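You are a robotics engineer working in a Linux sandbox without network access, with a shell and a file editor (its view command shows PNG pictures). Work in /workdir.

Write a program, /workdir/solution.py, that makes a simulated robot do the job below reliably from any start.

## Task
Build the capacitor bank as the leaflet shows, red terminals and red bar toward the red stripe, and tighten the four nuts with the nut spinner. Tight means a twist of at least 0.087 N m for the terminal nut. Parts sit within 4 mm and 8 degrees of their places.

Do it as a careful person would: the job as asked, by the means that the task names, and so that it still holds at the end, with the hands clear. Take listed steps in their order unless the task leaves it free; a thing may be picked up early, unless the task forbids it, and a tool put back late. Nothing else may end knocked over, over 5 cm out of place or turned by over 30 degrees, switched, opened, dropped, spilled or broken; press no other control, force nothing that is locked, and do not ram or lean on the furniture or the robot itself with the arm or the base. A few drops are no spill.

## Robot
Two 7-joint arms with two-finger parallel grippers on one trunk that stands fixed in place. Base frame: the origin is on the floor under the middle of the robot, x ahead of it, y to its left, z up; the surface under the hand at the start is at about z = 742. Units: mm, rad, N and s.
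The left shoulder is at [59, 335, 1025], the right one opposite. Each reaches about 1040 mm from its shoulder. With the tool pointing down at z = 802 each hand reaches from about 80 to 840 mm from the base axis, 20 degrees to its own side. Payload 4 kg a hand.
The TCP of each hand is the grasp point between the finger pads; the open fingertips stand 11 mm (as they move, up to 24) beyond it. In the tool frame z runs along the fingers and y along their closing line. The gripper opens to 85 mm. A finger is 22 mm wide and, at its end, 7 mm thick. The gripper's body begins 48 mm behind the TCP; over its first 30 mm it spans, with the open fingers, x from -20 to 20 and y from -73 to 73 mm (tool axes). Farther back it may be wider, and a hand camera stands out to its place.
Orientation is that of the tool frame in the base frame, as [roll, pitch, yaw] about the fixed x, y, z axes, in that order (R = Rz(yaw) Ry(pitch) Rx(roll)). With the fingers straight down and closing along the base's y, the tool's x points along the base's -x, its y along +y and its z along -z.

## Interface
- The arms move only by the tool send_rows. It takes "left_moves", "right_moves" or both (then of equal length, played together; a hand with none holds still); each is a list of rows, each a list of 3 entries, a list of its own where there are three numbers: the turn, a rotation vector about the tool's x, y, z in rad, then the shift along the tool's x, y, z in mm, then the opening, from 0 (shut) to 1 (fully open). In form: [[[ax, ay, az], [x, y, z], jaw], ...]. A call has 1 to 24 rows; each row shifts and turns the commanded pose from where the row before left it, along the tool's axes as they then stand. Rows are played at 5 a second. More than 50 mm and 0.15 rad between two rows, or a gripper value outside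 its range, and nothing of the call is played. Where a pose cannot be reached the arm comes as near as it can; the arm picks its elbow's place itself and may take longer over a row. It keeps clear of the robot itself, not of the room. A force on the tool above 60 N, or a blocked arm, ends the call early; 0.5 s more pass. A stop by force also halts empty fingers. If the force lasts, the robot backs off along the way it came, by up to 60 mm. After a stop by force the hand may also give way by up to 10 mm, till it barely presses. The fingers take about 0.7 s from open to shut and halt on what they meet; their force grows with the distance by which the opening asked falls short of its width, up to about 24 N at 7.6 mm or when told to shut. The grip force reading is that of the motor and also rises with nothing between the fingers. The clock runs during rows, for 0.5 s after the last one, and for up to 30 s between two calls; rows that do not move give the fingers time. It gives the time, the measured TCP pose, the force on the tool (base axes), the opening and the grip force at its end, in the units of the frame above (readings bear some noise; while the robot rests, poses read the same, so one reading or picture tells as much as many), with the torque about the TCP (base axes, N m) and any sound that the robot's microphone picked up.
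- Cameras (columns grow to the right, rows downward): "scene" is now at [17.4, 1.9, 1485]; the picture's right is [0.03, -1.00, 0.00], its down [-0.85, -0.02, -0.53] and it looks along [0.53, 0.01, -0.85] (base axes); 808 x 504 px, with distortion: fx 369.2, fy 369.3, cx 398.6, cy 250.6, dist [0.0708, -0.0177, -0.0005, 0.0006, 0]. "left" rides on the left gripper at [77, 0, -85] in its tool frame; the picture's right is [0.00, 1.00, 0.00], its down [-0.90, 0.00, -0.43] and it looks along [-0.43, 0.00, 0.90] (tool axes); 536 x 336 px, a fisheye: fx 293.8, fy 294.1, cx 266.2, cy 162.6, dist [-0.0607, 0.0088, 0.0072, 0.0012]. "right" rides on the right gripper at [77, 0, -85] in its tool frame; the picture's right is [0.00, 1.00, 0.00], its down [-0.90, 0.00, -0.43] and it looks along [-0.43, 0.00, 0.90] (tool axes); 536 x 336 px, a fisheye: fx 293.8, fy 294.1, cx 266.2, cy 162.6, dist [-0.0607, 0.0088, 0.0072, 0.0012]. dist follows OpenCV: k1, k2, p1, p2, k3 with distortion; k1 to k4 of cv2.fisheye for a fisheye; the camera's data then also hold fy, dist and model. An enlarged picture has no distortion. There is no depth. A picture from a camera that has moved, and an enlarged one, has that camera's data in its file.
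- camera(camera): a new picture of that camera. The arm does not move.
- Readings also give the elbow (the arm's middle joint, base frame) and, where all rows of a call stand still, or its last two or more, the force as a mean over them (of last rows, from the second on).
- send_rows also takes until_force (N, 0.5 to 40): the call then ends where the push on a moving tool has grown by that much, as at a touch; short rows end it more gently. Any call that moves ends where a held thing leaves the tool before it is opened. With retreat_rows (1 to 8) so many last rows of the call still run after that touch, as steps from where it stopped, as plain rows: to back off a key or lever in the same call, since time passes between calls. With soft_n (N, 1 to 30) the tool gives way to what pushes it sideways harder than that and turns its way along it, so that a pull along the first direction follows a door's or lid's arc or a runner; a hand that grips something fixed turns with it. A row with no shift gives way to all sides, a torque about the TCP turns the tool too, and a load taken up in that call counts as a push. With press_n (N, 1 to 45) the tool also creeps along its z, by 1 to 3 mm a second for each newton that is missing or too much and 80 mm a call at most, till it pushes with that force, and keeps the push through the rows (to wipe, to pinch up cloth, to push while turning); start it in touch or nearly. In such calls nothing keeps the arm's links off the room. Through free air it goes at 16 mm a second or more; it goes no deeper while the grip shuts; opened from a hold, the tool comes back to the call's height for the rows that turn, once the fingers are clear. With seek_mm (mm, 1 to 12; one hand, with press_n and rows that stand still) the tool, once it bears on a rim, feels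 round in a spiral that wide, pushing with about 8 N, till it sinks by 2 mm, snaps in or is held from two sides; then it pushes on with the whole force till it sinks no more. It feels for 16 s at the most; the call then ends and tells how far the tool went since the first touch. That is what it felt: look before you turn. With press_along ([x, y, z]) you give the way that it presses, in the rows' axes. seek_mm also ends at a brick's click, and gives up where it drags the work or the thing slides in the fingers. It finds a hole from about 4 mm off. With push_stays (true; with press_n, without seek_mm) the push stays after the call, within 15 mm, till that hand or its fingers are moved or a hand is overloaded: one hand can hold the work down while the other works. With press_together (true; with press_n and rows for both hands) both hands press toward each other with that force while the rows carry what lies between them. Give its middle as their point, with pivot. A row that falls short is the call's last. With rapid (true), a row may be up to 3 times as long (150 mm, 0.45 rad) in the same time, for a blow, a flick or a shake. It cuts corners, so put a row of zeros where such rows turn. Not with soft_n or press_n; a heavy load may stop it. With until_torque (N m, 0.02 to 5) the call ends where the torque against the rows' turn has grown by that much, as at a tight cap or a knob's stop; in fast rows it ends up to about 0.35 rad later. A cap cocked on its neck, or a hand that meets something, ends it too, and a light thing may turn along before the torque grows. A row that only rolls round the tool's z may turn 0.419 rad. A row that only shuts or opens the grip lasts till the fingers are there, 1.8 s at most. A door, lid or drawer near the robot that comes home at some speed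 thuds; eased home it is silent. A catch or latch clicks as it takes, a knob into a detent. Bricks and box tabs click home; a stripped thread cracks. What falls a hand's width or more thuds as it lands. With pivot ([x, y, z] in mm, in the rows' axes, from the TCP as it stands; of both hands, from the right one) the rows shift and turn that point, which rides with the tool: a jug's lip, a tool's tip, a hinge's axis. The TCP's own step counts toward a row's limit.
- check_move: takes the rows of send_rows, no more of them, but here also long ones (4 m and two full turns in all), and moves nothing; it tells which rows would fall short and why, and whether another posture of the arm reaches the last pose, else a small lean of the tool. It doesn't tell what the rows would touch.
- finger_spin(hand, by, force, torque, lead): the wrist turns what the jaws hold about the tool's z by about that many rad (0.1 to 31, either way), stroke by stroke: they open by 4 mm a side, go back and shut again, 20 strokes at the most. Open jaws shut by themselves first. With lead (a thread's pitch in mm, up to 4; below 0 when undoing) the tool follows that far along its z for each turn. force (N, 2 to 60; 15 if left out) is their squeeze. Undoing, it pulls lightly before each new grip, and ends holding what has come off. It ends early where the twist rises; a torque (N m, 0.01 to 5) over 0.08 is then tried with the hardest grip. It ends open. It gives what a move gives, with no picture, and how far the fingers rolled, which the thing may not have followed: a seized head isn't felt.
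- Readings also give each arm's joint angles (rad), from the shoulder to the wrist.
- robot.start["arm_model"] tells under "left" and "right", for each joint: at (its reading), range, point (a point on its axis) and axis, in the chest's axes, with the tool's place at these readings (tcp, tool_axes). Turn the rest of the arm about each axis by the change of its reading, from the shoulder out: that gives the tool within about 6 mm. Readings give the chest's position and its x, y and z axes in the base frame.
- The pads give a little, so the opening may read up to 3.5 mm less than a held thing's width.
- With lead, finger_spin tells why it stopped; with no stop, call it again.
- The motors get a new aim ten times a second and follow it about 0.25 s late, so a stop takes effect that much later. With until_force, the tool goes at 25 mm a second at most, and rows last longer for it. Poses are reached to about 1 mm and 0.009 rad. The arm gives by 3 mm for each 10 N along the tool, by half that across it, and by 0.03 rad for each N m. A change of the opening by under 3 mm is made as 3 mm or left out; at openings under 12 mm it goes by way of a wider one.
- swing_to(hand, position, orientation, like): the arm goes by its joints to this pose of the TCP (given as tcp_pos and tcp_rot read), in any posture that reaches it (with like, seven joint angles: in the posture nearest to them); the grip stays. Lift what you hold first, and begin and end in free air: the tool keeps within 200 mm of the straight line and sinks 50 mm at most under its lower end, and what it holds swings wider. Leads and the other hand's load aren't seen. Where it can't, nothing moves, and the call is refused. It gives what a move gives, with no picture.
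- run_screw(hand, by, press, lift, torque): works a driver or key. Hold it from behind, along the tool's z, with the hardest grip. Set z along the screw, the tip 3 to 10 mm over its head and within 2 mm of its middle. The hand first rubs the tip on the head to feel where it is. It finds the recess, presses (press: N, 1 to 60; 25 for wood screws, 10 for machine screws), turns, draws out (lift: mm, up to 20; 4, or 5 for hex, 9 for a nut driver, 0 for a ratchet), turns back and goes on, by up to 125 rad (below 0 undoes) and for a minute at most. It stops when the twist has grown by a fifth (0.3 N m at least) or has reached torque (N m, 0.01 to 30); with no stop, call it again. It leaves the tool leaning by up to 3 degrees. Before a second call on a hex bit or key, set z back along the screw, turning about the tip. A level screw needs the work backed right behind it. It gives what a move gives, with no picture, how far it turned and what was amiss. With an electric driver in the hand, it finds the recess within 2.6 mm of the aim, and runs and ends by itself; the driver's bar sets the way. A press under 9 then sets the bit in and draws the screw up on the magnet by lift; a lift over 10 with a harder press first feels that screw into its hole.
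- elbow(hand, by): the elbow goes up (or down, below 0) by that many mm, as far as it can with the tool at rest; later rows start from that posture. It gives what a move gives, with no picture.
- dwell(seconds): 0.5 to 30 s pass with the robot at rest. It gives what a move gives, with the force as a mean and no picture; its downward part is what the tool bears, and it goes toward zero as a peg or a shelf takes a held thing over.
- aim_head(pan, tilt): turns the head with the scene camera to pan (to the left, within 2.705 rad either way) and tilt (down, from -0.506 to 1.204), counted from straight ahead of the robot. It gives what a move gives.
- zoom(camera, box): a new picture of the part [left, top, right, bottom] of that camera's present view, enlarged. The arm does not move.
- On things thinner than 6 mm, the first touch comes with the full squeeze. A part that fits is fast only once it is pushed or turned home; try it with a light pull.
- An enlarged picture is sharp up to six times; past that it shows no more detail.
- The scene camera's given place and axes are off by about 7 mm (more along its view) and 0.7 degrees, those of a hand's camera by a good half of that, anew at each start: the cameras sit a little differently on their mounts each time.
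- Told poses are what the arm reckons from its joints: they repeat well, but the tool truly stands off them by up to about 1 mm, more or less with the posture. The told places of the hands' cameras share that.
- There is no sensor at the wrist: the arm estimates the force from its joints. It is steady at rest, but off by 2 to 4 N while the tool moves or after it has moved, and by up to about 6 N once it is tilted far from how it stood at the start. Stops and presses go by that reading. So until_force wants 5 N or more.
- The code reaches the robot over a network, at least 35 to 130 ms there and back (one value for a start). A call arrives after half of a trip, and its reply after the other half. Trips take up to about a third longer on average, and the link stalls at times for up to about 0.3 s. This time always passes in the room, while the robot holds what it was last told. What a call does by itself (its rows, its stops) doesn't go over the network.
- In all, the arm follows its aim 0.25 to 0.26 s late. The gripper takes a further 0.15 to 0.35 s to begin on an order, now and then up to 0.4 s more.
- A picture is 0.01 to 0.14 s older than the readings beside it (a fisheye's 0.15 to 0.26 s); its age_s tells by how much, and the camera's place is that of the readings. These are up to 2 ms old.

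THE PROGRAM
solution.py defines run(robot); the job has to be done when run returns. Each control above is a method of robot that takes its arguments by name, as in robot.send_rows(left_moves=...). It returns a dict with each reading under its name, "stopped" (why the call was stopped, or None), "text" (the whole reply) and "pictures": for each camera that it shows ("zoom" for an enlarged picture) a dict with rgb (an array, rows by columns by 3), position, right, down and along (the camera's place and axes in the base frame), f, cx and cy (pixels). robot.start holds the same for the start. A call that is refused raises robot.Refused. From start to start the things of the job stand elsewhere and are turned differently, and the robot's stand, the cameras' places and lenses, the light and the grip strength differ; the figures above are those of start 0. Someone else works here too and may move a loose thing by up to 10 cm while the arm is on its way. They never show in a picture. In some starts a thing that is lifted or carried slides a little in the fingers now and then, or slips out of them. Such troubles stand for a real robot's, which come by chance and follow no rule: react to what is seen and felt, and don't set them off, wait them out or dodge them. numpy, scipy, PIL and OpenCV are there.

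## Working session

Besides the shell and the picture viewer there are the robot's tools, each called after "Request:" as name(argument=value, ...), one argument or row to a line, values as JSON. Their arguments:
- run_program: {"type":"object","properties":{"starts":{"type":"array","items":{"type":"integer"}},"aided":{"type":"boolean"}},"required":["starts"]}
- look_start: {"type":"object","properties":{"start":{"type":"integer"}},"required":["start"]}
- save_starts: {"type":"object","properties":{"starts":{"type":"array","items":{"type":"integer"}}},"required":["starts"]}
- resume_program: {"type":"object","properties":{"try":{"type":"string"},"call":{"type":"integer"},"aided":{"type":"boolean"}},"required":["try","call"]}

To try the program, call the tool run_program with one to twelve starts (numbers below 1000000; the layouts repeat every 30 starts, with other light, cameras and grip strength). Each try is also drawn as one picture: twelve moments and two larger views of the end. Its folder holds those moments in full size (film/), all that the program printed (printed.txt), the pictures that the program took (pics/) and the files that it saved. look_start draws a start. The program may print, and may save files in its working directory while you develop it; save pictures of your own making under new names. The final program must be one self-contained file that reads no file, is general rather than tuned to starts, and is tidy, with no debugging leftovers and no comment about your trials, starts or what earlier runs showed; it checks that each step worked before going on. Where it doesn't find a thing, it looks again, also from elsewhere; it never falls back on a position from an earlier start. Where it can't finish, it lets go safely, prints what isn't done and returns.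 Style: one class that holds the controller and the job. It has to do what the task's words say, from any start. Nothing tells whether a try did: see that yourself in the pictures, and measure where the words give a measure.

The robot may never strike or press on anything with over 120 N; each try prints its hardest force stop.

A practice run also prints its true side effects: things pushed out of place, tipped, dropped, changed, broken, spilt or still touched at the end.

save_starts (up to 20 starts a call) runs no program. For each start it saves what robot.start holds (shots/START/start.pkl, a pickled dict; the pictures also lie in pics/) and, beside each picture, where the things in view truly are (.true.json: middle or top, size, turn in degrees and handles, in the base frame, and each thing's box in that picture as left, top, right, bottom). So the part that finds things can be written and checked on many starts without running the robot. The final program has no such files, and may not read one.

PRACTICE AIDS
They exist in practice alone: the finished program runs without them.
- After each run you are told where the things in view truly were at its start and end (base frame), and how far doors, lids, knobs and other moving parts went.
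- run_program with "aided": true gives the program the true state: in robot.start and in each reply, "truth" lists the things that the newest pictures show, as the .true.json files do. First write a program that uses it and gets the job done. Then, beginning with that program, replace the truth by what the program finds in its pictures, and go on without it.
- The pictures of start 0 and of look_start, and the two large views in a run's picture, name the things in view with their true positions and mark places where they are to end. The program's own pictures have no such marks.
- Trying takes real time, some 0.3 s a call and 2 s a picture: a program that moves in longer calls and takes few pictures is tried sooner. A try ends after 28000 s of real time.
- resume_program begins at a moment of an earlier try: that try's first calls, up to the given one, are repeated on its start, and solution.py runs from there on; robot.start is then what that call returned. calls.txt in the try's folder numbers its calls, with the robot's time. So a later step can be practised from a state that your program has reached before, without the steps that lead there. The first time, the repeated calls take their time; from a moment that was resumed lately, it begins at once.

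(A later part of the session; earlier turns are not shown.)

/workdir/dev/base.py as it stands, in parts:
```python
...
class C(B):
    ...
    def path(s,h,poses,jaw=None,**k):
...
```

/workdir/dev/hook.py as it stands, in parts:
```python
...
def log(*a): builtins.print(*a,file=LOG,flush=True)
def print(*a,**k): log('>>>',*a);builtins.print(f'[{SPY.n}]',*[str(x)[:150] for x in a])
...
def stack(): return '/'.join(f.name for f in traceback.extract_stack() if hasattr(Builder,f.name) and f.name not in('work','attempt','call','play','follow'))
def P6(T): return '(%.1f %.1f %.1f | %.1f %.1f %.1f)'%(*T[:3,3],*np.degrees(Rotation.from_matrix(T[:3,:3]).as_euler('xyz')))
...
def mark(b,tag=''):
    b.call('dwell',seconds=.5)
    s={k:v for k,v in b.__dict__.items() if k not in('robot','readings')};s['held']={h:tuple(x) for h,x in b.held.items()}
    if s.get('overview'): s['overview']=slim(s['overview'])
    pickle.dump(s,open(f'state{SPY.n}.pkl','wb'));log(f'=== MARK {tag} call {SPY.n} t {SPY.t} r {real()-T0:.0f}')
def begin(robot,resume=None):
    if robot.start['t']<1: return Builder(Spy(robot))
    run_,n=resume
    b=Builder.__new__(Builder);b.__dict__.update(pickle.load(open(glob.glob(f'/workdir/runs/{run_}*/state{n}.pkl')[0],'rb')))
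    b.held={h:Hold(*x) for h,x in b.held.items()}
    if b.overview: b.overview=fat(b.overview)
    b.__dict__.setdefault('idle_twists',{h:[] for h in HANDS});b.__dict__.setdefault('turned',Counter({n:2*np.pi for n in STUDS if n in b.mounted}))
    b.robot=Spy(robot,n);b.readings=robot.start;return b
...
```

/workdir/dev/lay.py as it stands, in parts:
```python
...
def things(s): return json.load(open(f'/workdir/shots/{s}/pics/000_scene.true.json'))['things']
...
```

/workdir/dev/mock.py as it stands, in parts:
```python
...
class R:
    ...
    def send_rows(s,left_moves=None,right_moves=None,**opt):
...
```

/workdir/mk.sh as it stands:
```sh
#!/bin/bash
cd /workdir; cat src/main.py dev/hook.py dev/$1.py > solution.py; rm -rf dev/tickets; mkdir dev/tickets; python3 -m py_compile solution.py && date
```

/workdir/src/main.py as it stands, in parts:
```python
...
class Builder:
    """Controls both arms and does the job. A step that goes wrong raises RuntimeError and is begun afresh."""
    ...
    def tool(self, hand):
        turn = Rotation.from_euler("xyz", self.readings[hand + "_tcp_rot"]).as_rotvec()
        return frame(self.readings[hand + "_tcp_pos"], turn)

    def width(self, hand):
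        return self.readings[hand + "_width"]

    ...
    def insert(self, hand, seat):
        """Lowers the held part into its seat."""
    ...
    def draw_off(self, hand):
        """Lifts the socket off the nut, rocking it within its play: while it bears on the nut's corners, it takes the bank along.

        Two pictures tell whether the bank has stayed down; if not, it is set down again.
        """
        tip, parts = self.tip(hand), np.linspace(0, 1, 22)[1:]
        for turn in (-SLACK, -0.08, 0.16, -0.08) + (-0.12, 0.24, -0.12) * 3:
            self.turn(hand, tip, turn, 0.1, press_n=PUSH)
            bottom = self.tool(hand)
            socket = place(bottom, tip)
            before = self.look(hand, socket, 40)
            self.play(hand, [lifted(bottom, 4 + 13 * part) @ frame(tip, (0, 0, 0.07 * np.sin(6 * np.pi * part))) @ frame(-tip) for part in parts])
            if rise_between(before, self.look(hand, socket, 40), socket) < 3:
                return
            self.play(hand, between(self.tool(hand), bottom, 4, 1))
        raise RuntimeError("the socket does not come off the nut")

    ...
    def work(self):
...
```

View /tmp/r.png

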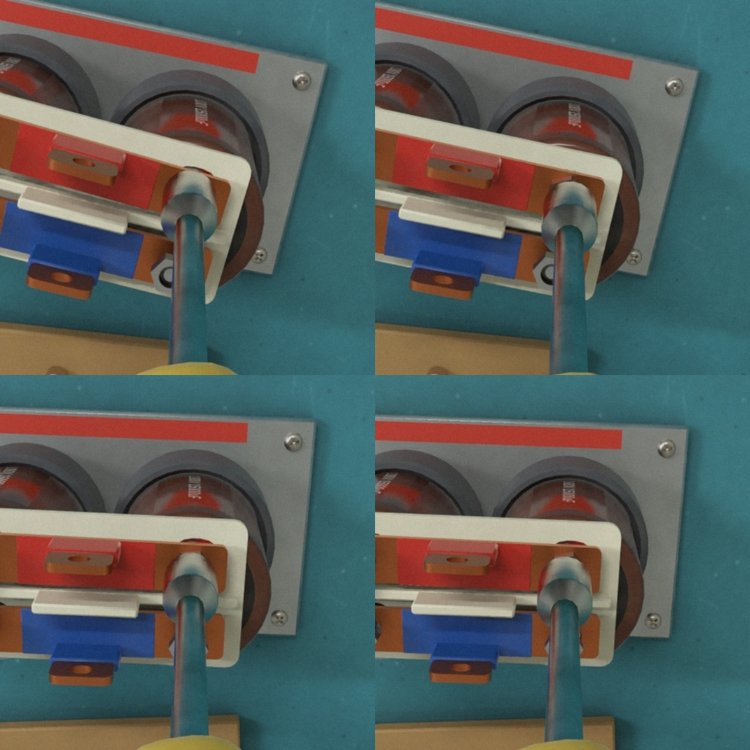

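```bash
cd /workdir && grep -h "left the tool" runs/02[14]*/log.txt | sed -e 's/.*=> //' | cut -c1-260 | awk '{print $NF}' | sort | uniq -c | sort -rn; grep -c "slipped out" runs/024*/log.txt; grep "slipped out" runs/024*/log.txt | cut -c1-140; cat dev/lay.py
```

```text
      6 install/fetch/pick/move
      3 install/aim/sees/travel
      1 tighten/take_spinner/move
      1 start_nut/fetch/pick/move
      1 start_nut/aim/sees/travel/swing
      1 start_nut/aim/sees/travel
      1 install/aim/sees/travel/swing
      1 clear_hands/park/travel/swing
runs/024_start180/log.txt:0
runs/024_start181/log.txt:1
runs/024_start182/log.txt:0
runs/024_start183/log.txt:1
runs/024_start184/log.txt:0
runs/024_start185/log.txt:0
runs/024_start186/log.txt:0
runs/024_start187/log.txt:2
runs/024_start188/log.txt:0
runs/024_start189/log.txt:0
runs/024_start190/log.txt:0
runs/024_start191/log.txt:0
runs/024_start181/log.txt:>>> Trouble: the nut 3 has slipped out of the left hand
runs/024_start183/log.txt:>>> Trouble: the spinner has slipped out of the left hand
runs/024_start187/log.txt:>>> Trouble: the nut 3 has slipped out of the left hand
runs/024_start187/log.txt:>>> Trouble: the spinner has slipped out of the right hand
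import json,numpy as np
SH={'L':np.array([59,335.]),'R':np.array([59,-335.])}
short={'capacitor clamp plate':'plate','brown stud capacitor':'cap','cream insulating barrier':'barr','red bus bar':'red','blue bus bar':'blue','wooden peg holder':'hold','nut spinner':'spin','capacitor bank leaflet':'leaf'}
def things(s): return json.load(open(f'/workdir/shots/{s}/pics/000_scene.true.json'))['things']
if __name__=='__main__':
  for s in range(15):
    o=[]
    for t in things(s):
        if t['name'] in short:
            c=np.array(t['centre'][:2]);o.append(f"{short[t['name']]}({c[0]:.0f},{c[1]:.0f},{t['yaw']:.0f})L{np.linalg.norm(c-SH['L']):.0f}R{np.linalg.norm(c-SH['R']):.0f}")
    print(s,' '.join(o))
```

```bash
cd /workdir && sed -i 's/socket, 40), socket) < 3:/socket, 40), socket) < 5:/' src/main.py && grep -n "socket) < " src/main.py && cat > dev/x13.py <<'EOF'
_attempt=Builder.attempt
def attempt(self,trials,step,*a):
    r=_attempt(self,trials,step,*a);mark(self,f'{step.__name__} {a} {r}');return r
Builder.attempt=attempt
PLAN=[]
_play=Builder.play
def play(self,hand,poses,**o):
    if hand in self.held and not o and PLAN and len(poses)>1 and norm((poses[-1]-self.tool(hand))[:3,3])>15:
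        for p in PLAN:
            if p[0]==self.held[hand].name and stack().endswith(p[1]):
                PLAN.remove(p);k=max(1,int(len(poses)*p[2]));_play(self,hand,poses[:k]);w=self.width(hand)
                log(f'[{SPY.n}] PROVOKE',p,P6(self.tool(hand)))
                self.robot.send_rows(**{hand+'_moves':[[[0,0,0],[0,0,0],(w+14)/85]]*4+[[[0,0,0],[0,0,0],0]]*4})
                return _play(self,hand,poses[k:] or poses[-1:])
    return _play(self,hand,poses,**o)
Builder.play=play
def run(robot):
    global LIMIT;LIMIT=7300
    sys.path.insert(0,'/workdir/dev');import lay
    t=robot.start['truth'];t=t.get('things',[]) if isinstance(t,dict) else t
    pl=lambda ts:np.array(next(x['centre'] for x in ts if 'plate' in x['name'])[:2])
    try: k=min(range(15),key=lambda s:norm(pl(lay.things(s))-pl(t)))
    except Exception as e: k=-1;log(repr(e))
    L,T='pick/move','sees/travel'
    PLAN[:]={12:[('nut 1',L,.5),('nut 2',T,.5),('nut 3',L,1),('nut 4',T,.8)],
      13:[('nut 1',T,.3),('nut 2',L,1),('nut 3',T,.7),('nut 4',L,.5)],
      14:[('nut 1',T,.6),('nut 2',T,.2),('nut 3',L,.5),('nut 4',T,.9)],
      0:[('spinner','take_spinner/travel',.7),('spinner','feel_length/travel',.4)],
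      2:[('spinner','take_spinner/move',.5),('spinner','give_spinner_back/travel',.6)],
      5:[('spinner',L,1),('spinner','take_spinner/move',.9),('spinner','put_down/travel',.5)]}.get(k,[])
    log('layout',k,PLAN)
    try: begin(robot).work()
    except Exception as e: log(traceback.format_exc());print('EXC',repr(e))
EOF
./mk.sh x13; python3 - <<'EOF'
import sys;sys.path.insert(0,'/workdir/dev')
import lay
for s in range(15): print(s,[t['centre'][:2] for t in lay.things(s) if 'plate' in t['name']],end=' ')
EOF
grep -h "plate middle" -r runs/024_start181/*.txt | head -2; head -12 runs/024_start181/log.txt | cut -c1-200
```

```text
1464:            if rise_between(before, self.look(hand, socket, 40), socket) < 5:
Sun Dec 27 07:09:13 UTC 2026
0 [[458.0, 44.0]] 1 [[405.0, 76.0]] 2 [[399.0, 156.0]] 3 [[543.0, 170.0]] 4 [[446.0, 252.0]] 5 [[401.0, -86.0]] 6 [[400.0, 38.0]] 7 [[369.0, 132.0]] 8 [[314.0, -8.0]] 9 [[454.0, -51.0]] 10 [[439.0, -58.0]] 11 [[476.0, -17.0]] 12 [[415.0, -80.0]] 13 [[434.0, 52.0]] 14 [[315.0, 117.0]] [6 t23 r37] survey plate -> None leaflet(642,20|-86) holder(554,4|-84) spinner(474,-200|-8) barrier(478,318|-88) red bar(270,158|-116) blue bar(318,-80|-48) capacitor 1(258,260|68) capacitor 2(424,218
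        truth plate(405,76,756|-100,0) capacitor(432,218,790|10,0) capacitor(265,259,790|57,0) barrier(484,314,753|-86,0) red bar(277,156,755|65,0) blue bar(324,-80,755|133,0) nut(551,65,760|-84,0) nu
   [10] candidates plate at [400.  76.]: 1.02(405,77,742|-100) 0.71(399,41,742|-104) 0.70(411,113,742|-96) plate(405,76,756|-100,0)
   [10] fit plate q=0.97 (405.4 75.9 738.8 | 0.0 0.0 -100.5) d=(1.0 0.6 -3.2 | 0.0 0.0 -0.5) T:plate(405,76,756|-100,0)
[31 t63 r99] calibrate right plate -> True (0.5 1.6 -2.5 | 0.0 0.2 -0.3) 741.3695959909919
[31 t63 r99] sight right plate [400.  76. 742.] -> True
   [37] candidates plate at [404.  75.]: 1.02(403,77,742|-100) 0.73(409,115,742|-96) 0.69(393,37,742|-104) plate(405,76,756|-100,0)
   [37] fit plate q=0.98 (403.1 79.5 738.7 | 0.0 0.0 -100.0) d=(-4.5 -2.1 -2.7 | 0.0 0.0 0.0) T:plate(405,76,756|-100,0)
[58 t112 r172] calibrate left plate -> True (1.9 2.8 -1.5 | -0.1 0.2 0.3) 741.2490762262577
[58 t112 r172] sight left plate [404.34  74.62 741.37] -> True
[62 t128 r198] survey -> None plate(404,75|-100) leaflet(640,20|-86) holder(554,4|96) spinner(474,-200|-8) barrier(478,318|-88) red bar(270,158|-116) blue bar(318,-80|-48) capacitor 1(258,260|68) capa
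        truth plate(405,76,756|-100,0) capacitor(432,218,790|10,0) capacitor(265,259,790|57,0) barrier(484,314,753|-86,0) red bar(277,156,755|65,0) blue bar(324,-80,755|133,0) nut(551,65,760|-84,0) nu
```

Request:
run_program(
  starts=[181,183,184,187,188,189,192,193,194,210,212,215],
  aided=true,
)

```text
start 181: the program ran to its end; ended at 1945 s after 1136 calls; force stops 1, the hardest at 63 N; side effects: none; picture: runs/026_start181/film.png
truly, at the start (base frame, mm): capacitor clamp plate middle [405.0, 76.0, 756.0], turned -100.0 degrees; brown stud capacitor middle [432.0, 218.0, 790.0], turned 10.0 degrees; brown stud capacitor middle [265.0, 259.0, 790.0], turned 57.0 degrees; cream insulating barrier middle [484.0, 314.0, 753.0], turned -86.0 degrees; red bus bar middle [277.0, 156.0, 755.0], turned 65.0 degrees; blue bus bar middle [324.0, -80.0, 755.0], turned 133.0 degrees; terminal nut middle [551.0, 65.0, 760.0], turned -84.0 degrees; terminal nut middle [556.0, 24.0, 760.0], turned -84.0 degrees; terminal nut middle [560.0, -18.0, 760.0], turned -84.0 degrees; terminal nut middle [565.0, -60.0, 760.0], turned -84.0 degrees; wooden peg holder middle [558.0, 3.0, 752.0], turned -84.0 degrees; nut spinner middle [495.0, -202.0, 757.0], turned -7.0 degrees; capacitor bank leaflet middle [744.0, 24.0, 874.0], turned -86.0 degrees; yellow test lead middle [395.0, -373.0, 744.0]
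truly, at the end (base frame, mm): capacitor clamp plate middle [407.0, 73.0, 756.0], turned -101.0 degrees; brown stud capacitor middle [401.0, 42.0, 795.0], turned -99.0 degrees; brown stud capacitor middle [413.0, 103.0, 795.0], turned -100.0 degrees; cream insulating barrier middle [408.0, 72.0, 838.0], turned -102.0 degrees; red bus bar middle [396.0, 75.0, 846.0], turned -102.0 degrees; blue bus bar middle [418.0, 71.0, 846.0], turned 78.0 degrees; terminal nut middle [402.0, 105.0, 837.0], turned -48.0 degrees; terminal nut middle [412.0, 41.0, 837.0], turned -52.0 degrees; terminal nut middle [390.0, 44.0, 837.0], turned -73.0 degrees; terminal nut middle [424.0, 101.0, 837.0], turned -82.0 degrees; yellow banana plug middle [372.0, -522.0, 748.0], turned -90.0 degrees; yellow banana plug middle [418.0, -522.0, 748.0], turned -90.0 degrees; green banana plug middle [308.0, -522.0, 748.0], turned -90.0 degrees; yellow test lead middle [395.0, -373.0, 744.0]; green banana plug middle [262.0, -522.0, 748.0], turned -90.0 degrees
[1015] Trouble: the left arm was stopped (stopped (left hand): the force on the tool passed its limit at 63 N (the readings are from after the stop); the commanded po
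[1136] The bank is built and its four nuts are tight.

start 183: the program ran to its end; ended at 1722 s after 977 calls; force stops 0; side effects: none; picture: runs/026_start183/film.png
truly, at the start (base frame, mm): capacitor clamp plate middle [543.0, 170.0, 756.0], turned 159.0 degrees; brown stud capacitor middle [338.0, -100.0, 790.0], turned -147.0 degrees; brown stud capacitor middle [366.0, 200.0, 790.0], turned -5.0 degrees; cream insulating barrier middle [578.0, -191.0, 753.0], turned 168.0 degrees; red bus bar middle [436.0, -162.0, 755.0], turned 81.0 degrees; blue bus bar middle [336.0, -18.0, 755.0], turned -165.0 degrees; terminal nut middle [452.0, 45.0, 760.0], turned -75.0 degrees; terminal nut middle [463.0, 5.0, 760.0], turned -75.0 degrees; terminal nut middle [474.0, -36.0, 760.0], turned -75.0 degrees; terminal nut middle [485.0, -76.0, 760.0], turned -75.0 degrees; wooden peg holder middle [468.0, -15.0, 752.0], turned -75.0 degrees; nut spinner middle [389.0, -275.0, 757.0], turned 4.0 degrees; capacitor bank leaflet middle [794.0, 10.0, 874.0], turned -95.0 degrees
truly, at the end (base frame, mm): capacitor clamp plate middle [543.0, 170.0, 756.0], turned 159.0 degrees; brown stud capacitor middle [514.0, 181.0, 795.0], turned 158.0 degrees; brown stud capacitor middle [571.0, 159.0, 795.0], turned 155.0 degrees; cream insulating barrier middle [543.0, 170.0, 838.0], turned 159.0 degrees; red bus bar middle [547.0, 180.0, 846.0], turned 159.0 degrees; blue bus bar middle [538.0, 160.0, 846.0], turned -21.0 degrees; terminal nut middle [576.0, 169.0, 842.0], turned 8.0 degrees; terminal nut middle [509.0, 171.0, 843.0], turned -175.0 degrees; terminal nut middle [518.0, 191.0, 842.0], turned -112.0 degrees; terminal nut middle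 [484.0, -76.0, 759.0], turned -60.0 degrees; green test lead middle [335.0, -473.0, 744.0]; yellow test lead middle [445.0, -473.0, 744.0]
[81] Trouble: the capacitor 1 has slipped out of the left hand
[382] Trouble: the nut 3 has slipped out of the left hand
[448] Trouble: the nut 4 is not where it was
[598] Trouble: the nut 4 is not where it was
[677] Trouble: neither hand can get at the nut 4
[766] Trouble: the nut 4 is not where it was
[845] Trouble: neither hand can get at the nut 4
[939] Trouble: neither hand can get at the nut 4
[957] Trouble: neither hand can get at the nut 4
[975] Trouble: neither hand can get at the nut 4
[977] Not done: starting nut 4; straightening the capacitor 1; straightening the capacitor 2; tightening nut 1; tightening nut 2; tightening nut 3; tighteni

start 184: the program ran to its end; ended at 2198 s after 1247 calls; force stops 0; side effects: none; picture: runs/026_start184/film.png
truly, at the start (base frame, mm): capacitor clamp plate middle [446.0, 252.0, 756.0], turned -111.0 degrees; brown stud capacitor middle [325.0, 103.0, 790.0], turned -77.0 degrees; brown stud capacitor middle [352.0, -97.0, 790.0], turned 126.0 degrees; cream insulating barrier middle [447.0, -158.0, 753.0], turned 90.0 degrees; red bus bar middle [578.0, -65.0, 755.0], turned 123.0 degrees; blue bus bar middle [260.0, -126.0, 755.0], turned 91.0 degrees; terminal nut middle [485.0, 47.0, 760.0], turned -91.0 degrees; terminal nut middle [485.0, 5.0, 760.0], turned -91.0 degrees; terminal nut middle [484.0, -37.0, 760.0], turned -91.0 degrees; terminal nut middle [483.0, -79.0, 760.0], turned -91.0 degrees; nut spinner middle [421.0, -260.0, 757.0], turned -5.0 degrees; wooden peg holder middle [484.0, -16.0, 752.0], turned -91.0 degrees; capacitor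 bank leaflet middle [759.0, 32.0, 874.0], turned -89.0 degrees; tested charger middle [632.0, -450.0, 786.0], turned -90.0 degrees; yellow test lead middle [395.0, -423.0, 744.0]; green test lead middle [285.0, -423.0, 744.0]
truly, at the end (base frame, mm): capacitor clamp plate middle [450.0, 251.0, 756.0], turned -112.0 degrees; brown stud capacitor middle [461.0, 280.0, 795.0], turned -110.0 degrees; brown stud capacitor middle [439.0, 223.0, 795.0], turned -114.0 degrees; cream insulating barrier middle [449.0, 250.0, 838.0], turned 69.0 degrees; red bus bar middle [439.0, 255.0, 846.0], turned -112.0 degrees; blue bus bar middle [460.0, 246.0, 846.0], turned 68.0 degrees; terminal nut middle [450.0, 284.0, 837.0], turned -22.0 degrees; terminal nut middle [449.0, 218.0, 837.0], turned -29.0 degrees; terminal nut middle [429.0, 227.0, 837.0], turned -16.0 degrees; terminal nut middle [471.0, 276.0, 837.0], turned -29.0 degrees; yellow test lead middle [395.0, -423.0, 744.0]; yellow banana plug middle [372.0, -572.0, 748.0], turned -90.0 degrees; yellow banana plug middle [418.0, -572.0, 748.0], turned -90.0 degrees; green test lead middle [285.0, -423.0, 744.0]; green banana plug middle [308.0, -572.0, 748.0], turned -90.0 degrees
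[1247] The bank is built and its four nuts are tight.

start 187: the program ran to its end; ended at 1460 s after 811 calls; force stops 0; side effects: none; picture: runs/026_start187/film.png
truly, at the start (base frame, mm): capacitor clamp plate middle [369.0, 132.0, 756.0], turned -5.0 degrees; brown stud capacitor middle [429.0, -34.0, 790.0], turned 99.0 degrees; brown stud capacitor middle [560.0, 133.0, 790.0], turned -15.0 degrees; cream insulating barrier middle [553.0, -172.0, 753.0], turned -51.0 degrees; red bus bar middle [407.0, -160.0, 755.0], turned -65.0 degrees; blue bus bar middle [334.0, -137.0, 755.0], turned 76.0 degrees; nut spinner middle [516.0, -293.0, 757.0], turned -2.0 degrees; wooden peg holder middle [606.0, -16.0, 752.0], turned -64.0 degrees; capacitor bank leaflet middle [797.0, -76.0, 874.0], turned -86.0 degrees
truly, at the end (base frame, mm): capacitor clamp plate middle [369.0, 132.0, 756.0], turned -5.0 degrees; brown stud capacitor middle [338.0, 136.0, 795.0], turned -10.0 degrees; brown stud capacitor middle [400.0, 129.0, 795.0], turned -6.0 degrees; cream insulating barrier middle [368.0, 132.0, 838.0], turned -6.0 degrees; red bus bar middle [367.0, 122.0, 846.0], turned -6.0 degrees; blue bus bar middle [370.0, 144.0, 846.0], turned 174.0 degrees; terminal nut middle [336.0, 125.0, 842.0], turned 25.0 degrees; terminal nut middle [401.0, 140.0, 842.0], turned 25.0 degrees; terminal nut middle [399.0, 118.0, 842.0], turned 25.0 degrees; terminal nut middle [684.0, 73.0, 747.0], turned 148.0 degrees; green test lead middle [335.0, -473.0, 744.0]; yellow test lead middle [445.0, -473.0, 744.0]
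[155] Trouble: the barrier has slipped out of the right hand
[188] Trouble: the barrier has slipped out of the right hand
[212] Trouble: the barrier has slipped out of the right hand
[318] Trouble: the blue bar has slipped out of the left hand
[522] Trouble: the nut 4 has slipped out of the right hand
[557] Trouble: neither hand can get at the nut 4
[605] Trouble: neither hand can get at the nut 4
[653] Trouble: neither hand can get at the nut 4
[755] Trouble: neither hand can get at the nut 4
[773] Trouble: neither hand can get at the nut 4
[791] Trouble: neither hand can get at the nut 4
[809] Trouble: neither hand can get at the nut 4
[811] Not done: starting nut 4; straightening the capacitor 1; straightening the capacitor 2; tightening nut 1; tightening nut 2; tightening nut 3; tighteni

start 188: the program ran to its end; ended at 2058 s after 1196 calls; force stops 0; side effects: none; picture: runs/026_start188/film.png
truly, at the start (base frame, mm): capacitor clamp plate middle [314.0, -8.0, 756.0], turned 23.0 degrees; brown stud capacitor middle [312.0, 232.0, 790.0], turned -40.0 degrees; brown stud capacitor middle [453.0, 26.0, 790.0], turned 89.0 degrees; cream insulating barrier middle [467.0, -140.0, 753.0], turned -104.0 degrees; red bus bar middle [435.0, 180.0, 755.0], turned 145.0 degrees; blue bus bar middle [587.0, -49.0, 755.0], turned 125.0 degrees; terminal nut middle [525.0, 181.0, 760.0], turned -52.0 degrees; nut spinner middle [427.0, -228.0, 756.0], turned -3.0 degrees; wooden peg holder middle [563.0, 131.0, 752.0], turned -52.0 degrees; capacitor bank leaflet middle [763.0, -25.0, 874.0], turned -90.0 degrees; yellow test lead middle [395.0, -373.0, 744.0]
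truly, at the end (base frame, mm): capacitor clamp plate middle [315.0, -10.0, 756.0], turned 22.0 degrees; brown stud capacitor middle [287.0, -22.0, 795.0], turned 25.0 degrees; brown stud capacitor middle [343.0, 3.0, 795.0], turned 23.0 degrees; cream insulating barrier middle [314.0, -9.0, 838.0], turned -157.0 degrees; red bus bar middle [321.0, -20.0, 846.0], turned 23.0 degrees; blue bus bar middle [310.0, 0.0, 846.0], turned -157.0 degrees; terminal nut middle [339.0, 13.0, 837.0], turned -54.0 degrees; terminal nut middle [348.0, -8.0, 837.0], turned -59.0 degrees; yellow banana plug middle [372.0, -522.0, 748.0], turned -91.0 degrees; yellow banana plug middle [417.0, -522.0, 748.0], turned -90.0 degrees; green banana plug middle [307.0, -522.0, 748.0], turned -90.0 degrees; yellow test lead middle [395.0, -373.0, 744.0]; green banana plug middle [262.0, -522.0, 748.0], turned -91.0 degrees
[1196] The bank is built and its four nuts are tight.

start 189: the program ran to its end; ended at 2088 s after 1226 calls; force stops 0; side effects: none; picture: runs/026_start189/film.png
truly, at the start (base frame, mm): capacitor clamp plate middle [454.0, -51.0, 756.0], turned -92.0 degrees; brown stud capacitor middle [550.0, 109.0, 790.0], turned -114.0 degrees; brown stud capacitor middle [545.0, 210.0, 790.0], turned 54.0 degrees; cream insulating barrier middle [538.0, -216.0, 753.0], turned 121.0 degrees; red bus bar middle [445.0, -208.0, 755.0], turned -123.0 degrees; blue bus bar middle [346.0, -120.0, 755.0], turned -4.0 degrees; terminal nut middle [593.0, 40.0, 760.0], turned -86.0 degrees; terminal nut middle [596.0, -2.0, 760.0], turned -86.0 degrees; terminal nut middle [600.0, -44.0, 760.0], turned -86.0 degrees; terminal nut middle [603.0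, -85.0, 760.0], turned -86.0 degrees; nut spinner middle [422.0, -323.0, 756.0], turned -4.0 degrees; wooden peg holder middle [598.0, -23.0, 752.0], turned -86.0 degrees; capacitor bank leaflet middle [808.0, -116.0, 874.0], turned -88.0 degrees; yellow test lead middle [445.0, -473.0, 744.0]; tested charger middle [682.0, -500.0, 786.0], turned -90.0 degrees; green test lead middle [335.0, -473.0, 744.0]
truly, at the end (base frame, mm): capacitor clamp plate middle [458.0, -53.0, 756.0], turned -90.0 degrees; brown stud capacitor middle [457.0, -22.0, 795.0], turned -95.0 degrees; brown stud capacitor middle [458.0, -84.0, 795.0], turned -87.0 degrees; cream insulating barrier middle [457.0, -53.0, 838.0], turned 91.0 degrees; red bus bar middle [447.0, -54.0, 846.0], turned -90.0 degrees; blue bus bar middle [469.0, -53.0, 846.0], turned 91.0 degrees; terminal nut middle [446.0, -21.0, 837.0], turned -42.0 degrees; terminal nut middle [469.0, -83.0, 837.0], turned -45.0 degrees; terminal nut middle [447.0, -85.0, 837.0], turned -63.0 degrees; terminal nut middle [468.0, -23.0, 837.0], turned -80.0 degrees; green test lead middle [335.0, -473.0, 744.0]; yellow test lead middle [445.0, -473.0, 744.0]
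[112] Trouble: the capacitor 2 is not where it was
[1226] The bank is built and its four nuts are tight.

start 192: the program ran to its end; ended at 2234 s after 1322 calls; force stops 0; side effects: none; picture: runs/026_start192/film.png
truly, at the start (base frame, mm): capacitor clamp plate middle [415.0, -80.0, 756.0], turned -90.0 degrees; brown stud capacitor middle [298.0, 2.0, 790.0], turned 115.0 degrees; brown stud capacitor middle [466.0, 107.0, 790.0], turned 81.0 degrees; cream insulating barrier middle [436.0, -241.0, 753.0], turned -77.0 degrees; red bus bar middle [488.0, -117.0, 755.0], turned -94.0 degrees; blue bus bar middle [269.0, -162.0, 755.0], turned 40.0 degrees; terminal nut middle [544.0, 5.0, 760.0], turned -88.0 degrees; terminal nut middle [545.0, -37.0, 760.0], turned -88.0 degrees; terminal nut middle [546.0, -79.0, 760.0], turned -88.0 degrees; terminal nut middle [547.0, -121.0, 760.0], turned -88.0 degrees; capacitor bank leaflet middle [698.0, -187.0, 874.0], turned -86.0 degrees; nut spinner middle [451.0, -367.0, 757.0], turned 6.0 degrees; wooden peg holder middle [545.0, -58.0, 752.0], turned -88.0 degrees; yellow test lead middle [395.0, -523.0, 744.0]; tested charger middle [632.0, -550.0, 786.0], turned -90.0 degrees; green test lead middle [285.0, -523.0, 744.0]
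truly, at the end (base frame, mm): capacitor clamp plate middle [416.0, -82.0, 756.0], turned -91.0 degrees; brown stud capacitor middle [417.0, -52.0, 795.0], turned -91.0 degrees; brown stud capacitor middle [416.0, -114.0, 795.0], turned -87.0 degrees; cream insulating barrier middle [416.0, -83.0, 838.0], turned -90.0 degrees; red bus bar middle [406.0, -82.0, 846.0], turned -92.0 degrees; blue bus bar middle [428.0, -82.0, 846.0], turned 89.0 degrees; terminal nut middle [406.0, -51.0, 837.0], turned -117.0 degrees; terminal nut middle [427.0, -113.0, 837.0], turned -111.0 degrees; terminal nut middle [405.0, -114.0, 837.0], turned 59.0 degrees; terminal nut middle [428.0, -52.0, 837.0], turned 0.0 degrees; yellow test lead middle [395.0, -523.0, 744.0]; nut spinner middle [450.0, -367.0, 757.0], turned 6.0 degrees; green test lead middle [285.0, -523.0, 744.0]
[74] Trouble: the capacitor 1 is not where it was
[280] Trouble: the nut 1 has slipped out of the left hand
[367] Trouble: the nut 2 has slipped out of the left hand
[457] Trouble: the nut 3 has slipped out of the left hand
[538] Trouble: the nut 4 has slipped out of the left hand
[1322] The bank is built and its four nuts are tight.

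start 193: the program ran to its end; ended at 1464 s after 881 calls; force stops 0; side effects: none; picture: runs/026_start193/film.png
truly, at the start (base frame, mm): capacitor clamp plate middle [434.0, 52.0, 756.0], turned -93.0 degrees; brown stud capacitor middle [418.0, 186.0, 790.0], turned 77.0 degrees; brown stud capacitor middle [463.0, -147.0, 790.0], turned -149.0 degrees; cream insulating barrier middle [292.0, 33.0, 753.0], turned 124.0 degrees; red bus bar middle [587.0, -70.0, 755.0], turned 146.0 degrees; blue bus bar middle [396.0, -147.0, 755.0], turned 79.0 degrees; terminal nut middle [539.0, 168.0, 760.0], turned -79.0 degrees; terminal nut middle [547.0, 127.0, 760.0], turned -79.0 degrees; terminal nut middle [555.0, 86.0, 760.0], turned -79.0 degrees; terminal nut middle [563.0, 45.0, 760.0], turned -79.0 degrees; nut spinner middle [506.0, -262.0, 757.0], turned 13.0 degrees; wooden peg holder middle [551.0, 107.0, 752.0], turned -79.0 degrees; capacitor bank leaflet middle [756.0, 58.0, 874.0], turned -94.0 degrees; tested charger middle [632.0, -450.0, 786.0], turned -90.0 degrees; yellow test lead middle [395.0, -423.0, 744.0]; green test lead middle [285.0, -423.0, 744.0]
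truly, at the end (base frame, mm): capacitor clamp plate middle [434.0, 52.0, 756.0], turned -93.0 degrees; brown stud capacitor middle [432.0, 20.0, 795.0], turned -97.0 degrees; brown stud capacitor middle [435.0, 82.0, 795.0], turned -94.0 degrees; cream insulating barrier middle [434.0, 50.0, 838.0], turned 87.0 degrees; red bus bar middle [423.0, 52.0, 846.0], turned -92.0 degrees; blue bus bar middle [445.0, 51.0, 846.0], turned 88.0 degrees; terminal nut middle [664.0, 197.0, 747.0], turned 118.0 degrees; terminal nut middle [424.0, 83.0, 842.0], turned -3.0 degrees; terminal nut middle [443.0, 19.0, 842.0], turned -2.0 degrees; terminal nut middle [422.0, 21.0, 842.0], turned -3.0 degrees; yellow test lead middle [395.0, -423.0, 744.0]; yellow banana plug middle [372.0, -572.0, 748.0], turned -90.0 degrees; yellow banana plug middle [418.0, -572.0, 748.0], turned -90.0 degrees; green banana plug middle [308.0, -572.0, 748.0], turned -90.0 degrees; green test lead middle [285.0, -423.0, 744.0]
[182] Trouble: the red bar is not where it was
[288] Trouble: the nut 1 has slipped out of the left hand
[373] Trouble: the nut 2 has slipped out of the left hand
[460] Trouble: the nut 3 has slipped out of the left hand
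[496] Trouble: the nut 3 has slipped out of the left hand
[607] Trouble: neither hand can get at the nut 4
[655] Trouble: neither hand can get at the nut 4
[695] Trouble: neither hand can get at the nut 4
[735] Trouble: neither hand can get at the nut 4
[775] Trouble: neither hand can get at the nut 4
[791] Trouble: neither hand can get at the nut 4
[839] Trouble: neither hand can get at the nut 4
[879] Trouble: neither hand can get at the nut 4
[881] Not done: starting nut 4; straightening the capacitor 1; straightening the capacitor 2; tightening nut 1; tightening nut 2; tightening nut 3; tighteni

start 194: the program ran to its end; ended at 1628 s after 887 calls; force stops 0; side effects: none; picture: runs/026_start194/film.png
truly, at the start (base frame, mm): capacitor clamp plate middle [315.0, 117.0, 756.0], turned -131.0 degrees; brown stud capacitor middle [430.0, -215.0, 790.0], turned 70.0 degrees; brown stud capacitor middle [473.0, 54.0, 790.0], turned -154.0 degrees; cream insulating barrier middle [544.0, -243.0, 753.0], turned 19.0 degrees; red bus bar middle [297.0, -150.0, 755.0], turned 18.0 degrees; blue bus bar middle [468.0, -99.0, 755.0], turned 0.0 degrees; terminal nut middle [599.0, 9.0, 760.0], turned -111.0 degrees; terminal nut middle [584.0, -30.0, 760.0], turned -111.0 degrees; terminal nut middle [569.0, -69.0, 760.0], turned -111.0 degrees; terminal nut middle [553.0, -108.0, 760.0], turned -111.0 degrees; wooden peg holder middle [576.0, -50.0, 752.0], turned -111.0 degrees; capacitor bank leaflet middle [760.0, -74.0, 874.0], turned -94.0 degrees; nut spinner middle [354.0, -350.0, 757.0], turned -9.0 degrees
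truly, at the end (base frame, mm): capacitor clamp plate middle [315.0, 117.0, 756.0], turned -131.0 degrees; brown stud capacitor middle [295.0, 94.0, 795.0], turned -130.0 degrees; brown stud capacitor middle [336.0, 140.0, 795.0], turned -133.0 degrees; cream insulating barrier middle [316.0, 117.0, 838.0], turned 49.0 degrees; red bus bar middle [307.0, 124.0, 846.0], turned -132.0 degrees; blue bus bar middle [324.0, 109.0, 846.0], turned 48.0 degrees; terminal nut middle [334.0, 102.0, 749.0], turned -68.0 degrees; terminal nut middle [327.0, 147.0, 842.0], turned -42.0 degrees; terminal nut middle [303.0, 87.0, 843.0], turned 106.0 degrees; terminal nut middle [287.0, 101.0, 843.0], turned 79.0 degrees; yellow test lead middle [395.0, -523.0, 744.0]; green test lead middle [285.0, -523.0, 744.0]
[224] Trouble: the blue bar is not where it was
[291] Trouble: the nut 1 has slipped out of the left hand
[375] Trouble: the nut 2 has slipped out of the left hand
[459] Trouble: the nut 3 has slipped out of the left hand
[634] Trouble: the nut 4 is nowhere to be seen
[789] Trouble: neither hand can get at the nut 4
[805] Trouble: neither hand can get at the nut 4
[821] Trouble: neither hand can get at the nut 4
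[837] Trouble: neither hand can get at the nut 4
[853] Trouble: neither hand can get at the nut 4
[869] Trouble: neither hand can get at the nut 4
[885] Trouble: neither hand can get at the nut 4
[887] Not done: starting nut 4; straightening the capacitor 1; straightening the capacitor 2; tightening nut 1; tightening nut 2; tightening nut 3; tighteni

start 210: the program ran to its end; ended at 1229 s after 716 calls; force stops 0; side effects: none; picture: runs/026_start210/film.png
truly, at the start (base frame, mm): capacitor clamp plate middle [458.0, 44.0, 756.0], turned -27.0 degrees; brown stud capacitor middle [624.0, 276.0, 790.0], turned 128.0 degrees; brown stud capacitor middle [430.0, -85.0, 790.0], turned 20.0 degrees; cream insulating barrier middle [557.0, -91.0, 753.0], turned -140.0 degrees; red bus bar middle [663.0, 118.0, 755.0], turned 105.0 degrees; blue bus bar middle [368.0, 234.0, 755.0], turned -158.0 degrees; terminal nut middle [579.0, 133.0, 760.0], turned -90.0 degrees; terminal nut middle [579.0, 91.0, 760.0], turned -90.0 degrees; nut spinner middle [492.0, -218.0, 757.0], turned 10.0 degrees; yellow test lead middle [445.0, -373.0, 744.0]; tested charger middle [682.0, -400.0, 786.0], turned -90.0 degrees; green test lead middle [335.0, -373.0, 744.0]; wooden peg holder middle [579.0, 70.0, 752.0], turned -90.0 degrees; yellow banana plug middle [467.0, -522.0, 748.0], turned -90.0 degrees; yellow banana plug middle [422.0, -522.0, 748.0], turned -91.0 degrees
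truly, at the end (base frame, mm): capacitor clamp plate middle [458.0, 44.0, 756.0], turned -27.0 degrees; brown stud capacitor middle [486.0, 29.0, 795.0], turned -33.0 degrees; brown stud capacitor middle [431.0, 57.0, 795.0], turned -28.0 degrees; cream insulating barrier middle [458.0, 44.0, 838.0], turned 153.0 degrees; red bus bar middle [453.0, 34.0, 846.0], turned -26.0 degrees; blue bus bar middle [464.0, 53.0, 846.0], turned 154.0 degrees; terminal nut middle [480.0, 20.0, 842.0], turned 8.0 degrees; terminal nut middle [471.0, 29.0, 837.0], turned 68.0 degrees; terminal nut middle [492.0, 38.0, 842.0], turned 9.0 degrees; terminal nut middle [426.0, 47.0, 842.0], turned -53.0 degrees; green banana plug middle [357.0, -522.0, 748.0], turned -90.0 degrees; yellow banana plug middle [422.0, -524.0, 748.0], turned -104.0 degrees; green banana plug middle [312.0, -522.0, 748.0], turned -91.0 degrees; yellow banana plug middle [467.0, -522.0, 748.0], turned -88.0 degrees; green test lead middle [335.0, -373.0, 744.0]
[158] Trouble: the barrier has slipped out of the left hand
[181] Trouble: the barrier has slipped out of the left hand
[412] Trouble: the nut 3 has slipped out of the left hand
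[602] Trouble: neither hand can get at the nut 4
[618] Trouble: neither hand can get at the nut 4
[634] Trouble: neither hand can get at the nut 4
[650] Trouble: neither hand can get at the nut 4
[666] Trouble: neither hand can get at the nut 4
[682] Trouble: neither hand can get at the nut 4
[698] Trouble: neither hand can get at the nut 4
[714] Trouble: neither hand can get at the nut 4
[716] Not done: starting nut 4; straightening the capacitor 1; straightening the capacitor 2; tightening nut 1; tightening nut 2; tightening nut 3; tighteni

start 212: the program ran to its end; ended at 2026 s after 1228 calls; force stops 0; side effects: none; picture: runs/026_start212/film.png
truly, at the start (base frame, mm): capacitor clamp plate middle [399.0, 156.0, 756.0], turned 94.0 degrees; brown stud capacitor middle [575.0, 232.0, 790.0], turned 165.0 degrees; brown stud capacitor middle [361.0, 316.0, 790.0], turned -159.0 degrees; cream insulating barrier middle [275.0, 126.0, 753.0], turned 67.0 degrees; red bus bar middle [418.0, -23.0, 755.0], turned 11.0 degrees; blue bus bar middle [490.0, -66.0, 755.0], turned 96.0 degrees; terminal nut middle [531.0, 148.0, 760.0], turned -95.0 degrees; terminal nut middle [527.0, 106.0, 760.0], turned -95.0 degrees; terminal nut middle [524.0, 64.0, 760.0], turned -95.0 degrees; terminal nut middle [520.0, 22.0, 760.0], turned -95.0 degrees; nut spinner middle [334.0, -73.0, 757.0], turned 0.0 degrees; wooden peg holder middle [525.0, 85.0, 752.0], turned -95.0 degrees; capacitor bank leaflet middle [754.0, 146.0, 874.0], turned -84.0 degrees
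truly, at the end (base frame, mm): capacitor clamp plate middle [401.0, 155.0, 756.0], turned 93.0 degrees; brown stud capacitor middle [399.0, 185.0, 795.0], turned 94.0 degrees; brown stud capacitor middle [402.0, 124.0, 795.0], turned 92.0 degrees; cream insulating barrier middle [400.0, 156.0, 838.0], turned 94.0 degrees; red bus bar middle [412.0, 155.0, 846.0], turned 94.0 degrees; blue bus bar middle [389.0, 154.0, 846.0], turned -87.0 degrees; terminal nut middle [413.0, 124.0, 837.0], turned -98.0 degrees; terminal nut middle [388.0, 185.0, 837.0], turned -47.0 degrees; terminal nut middle [410.0, 186.0, 837.0], turned -46.0 degrees; terminal nut middle [391.0, 123.0, 837.0], turned -29.0 degrees; yellow banana plug middle [372.0, -522.0, 748.0], turned -90.0 degrees; yellow banana plug middle [418.0, -522.0, 748.0], turned -90.0 degrees; green banana plug middle [308.0, -522.0, 748.0], turned -90.0 degrees; yellow test lead middle [395.0, -373.0, 744.0]; green banana plug middle [262.0, -522.0, 748.0], turned -90.0 degrees
[514] Trouble: the spinner has slipped out of the right hand
[1164] Trouble: the spinner has slipped out of the left hand
[1228] The bank is built and its four nuts are tight.

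start 215: the program ran to its end; ended at 2466 s after 1380 calls; force stops 0; side effects: none; picture: runs/026_start215/film.png
truly, at the start (base frame, mm): capacitor clamp plate middle [401.0, -86.0, 756.0], turned -76.0 degrees; brown stud capacitor middle [557.0, 9.0, 790.0], turned -108.0 degrees; brown stud capacitor middle [516.0, -113.0, 790.0], turned -12.0 degrees; cream insulating barrier middle [595.0, -201.0, 753.0], turned -14.0 degrees; red bus bar middle [529.0, 118.0, 755.0], turned 172.0 degrees; blue bus bar middle [379.0, -341.0, 755.0], turned 112.0 degrees; terminal nut middle [638.0, 79.0, 760.0], turned -94.0 degrees; terminal nut middle [635.0, 37.0, 760.0], turned -94.0 degrees; terminal nut middle [633.0, -5.0, 760.0], turned -94.0 degrees; terminal nut middle [630.0, -46.0, 760.0], turned -94.0 degrees; nut spinner middle [564.0, -356.0, 757.0], turned 9.0 degrees; wooden peg holder middle [634.0, 16.0, 752.0], turned -94.0 degrees; yellow test lead middle [495.0, -523.0, 744.0]; green test lead middle [385.0, -523.0, 744.0]; capacitor bank leaflet middle [857.0, 28.0, 874.0], turned -90.0 degrees
truly, at the end (base frame, mm): capacitor clamp plate middle [403.0, -88.0, 756.0], turned -78.0 degrees; brown stud capacitor middle [397.0, -57.0, 795.0], turned -77.0 degrees; brown stud capacitor middle [409.0, -118.0, 795.0], turned -74.0 degrees; cream insulating barrier middle [403.0, -88.0, 838.0], turned -79.0 degrees; red bus bar middle [392.0, -89.0, 846.0], turned -78.0 degrees; blue bus bar middle [414.0, -85.0, 846.0], turned 102.0 degrees; terminal nut middle [386.0, -60.0, 837.0], turned -99.0 degrees; terminal nut middle [408.0, -55.0, 837.0], turned 72.0 degrees; terminal nut middle [420.0, -115.0, 837.0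], turned -99.0 degrees; terminal nut middle [399.0, -121.0, 837.0], turned -113.0 degrees; green test lead middle [385.0, -523.0, 744.0]
[335] Trouble: the nut 2 has slipped out of the left hand
[599] Trouble: the spinner has slipped out of the right hand
[631] Trouble: the spinner has slipped out of the right hand
[1293] Trouble: the spinner has slipped out of the right hand
[1380] The bank is built and its four nuts are tight.
```

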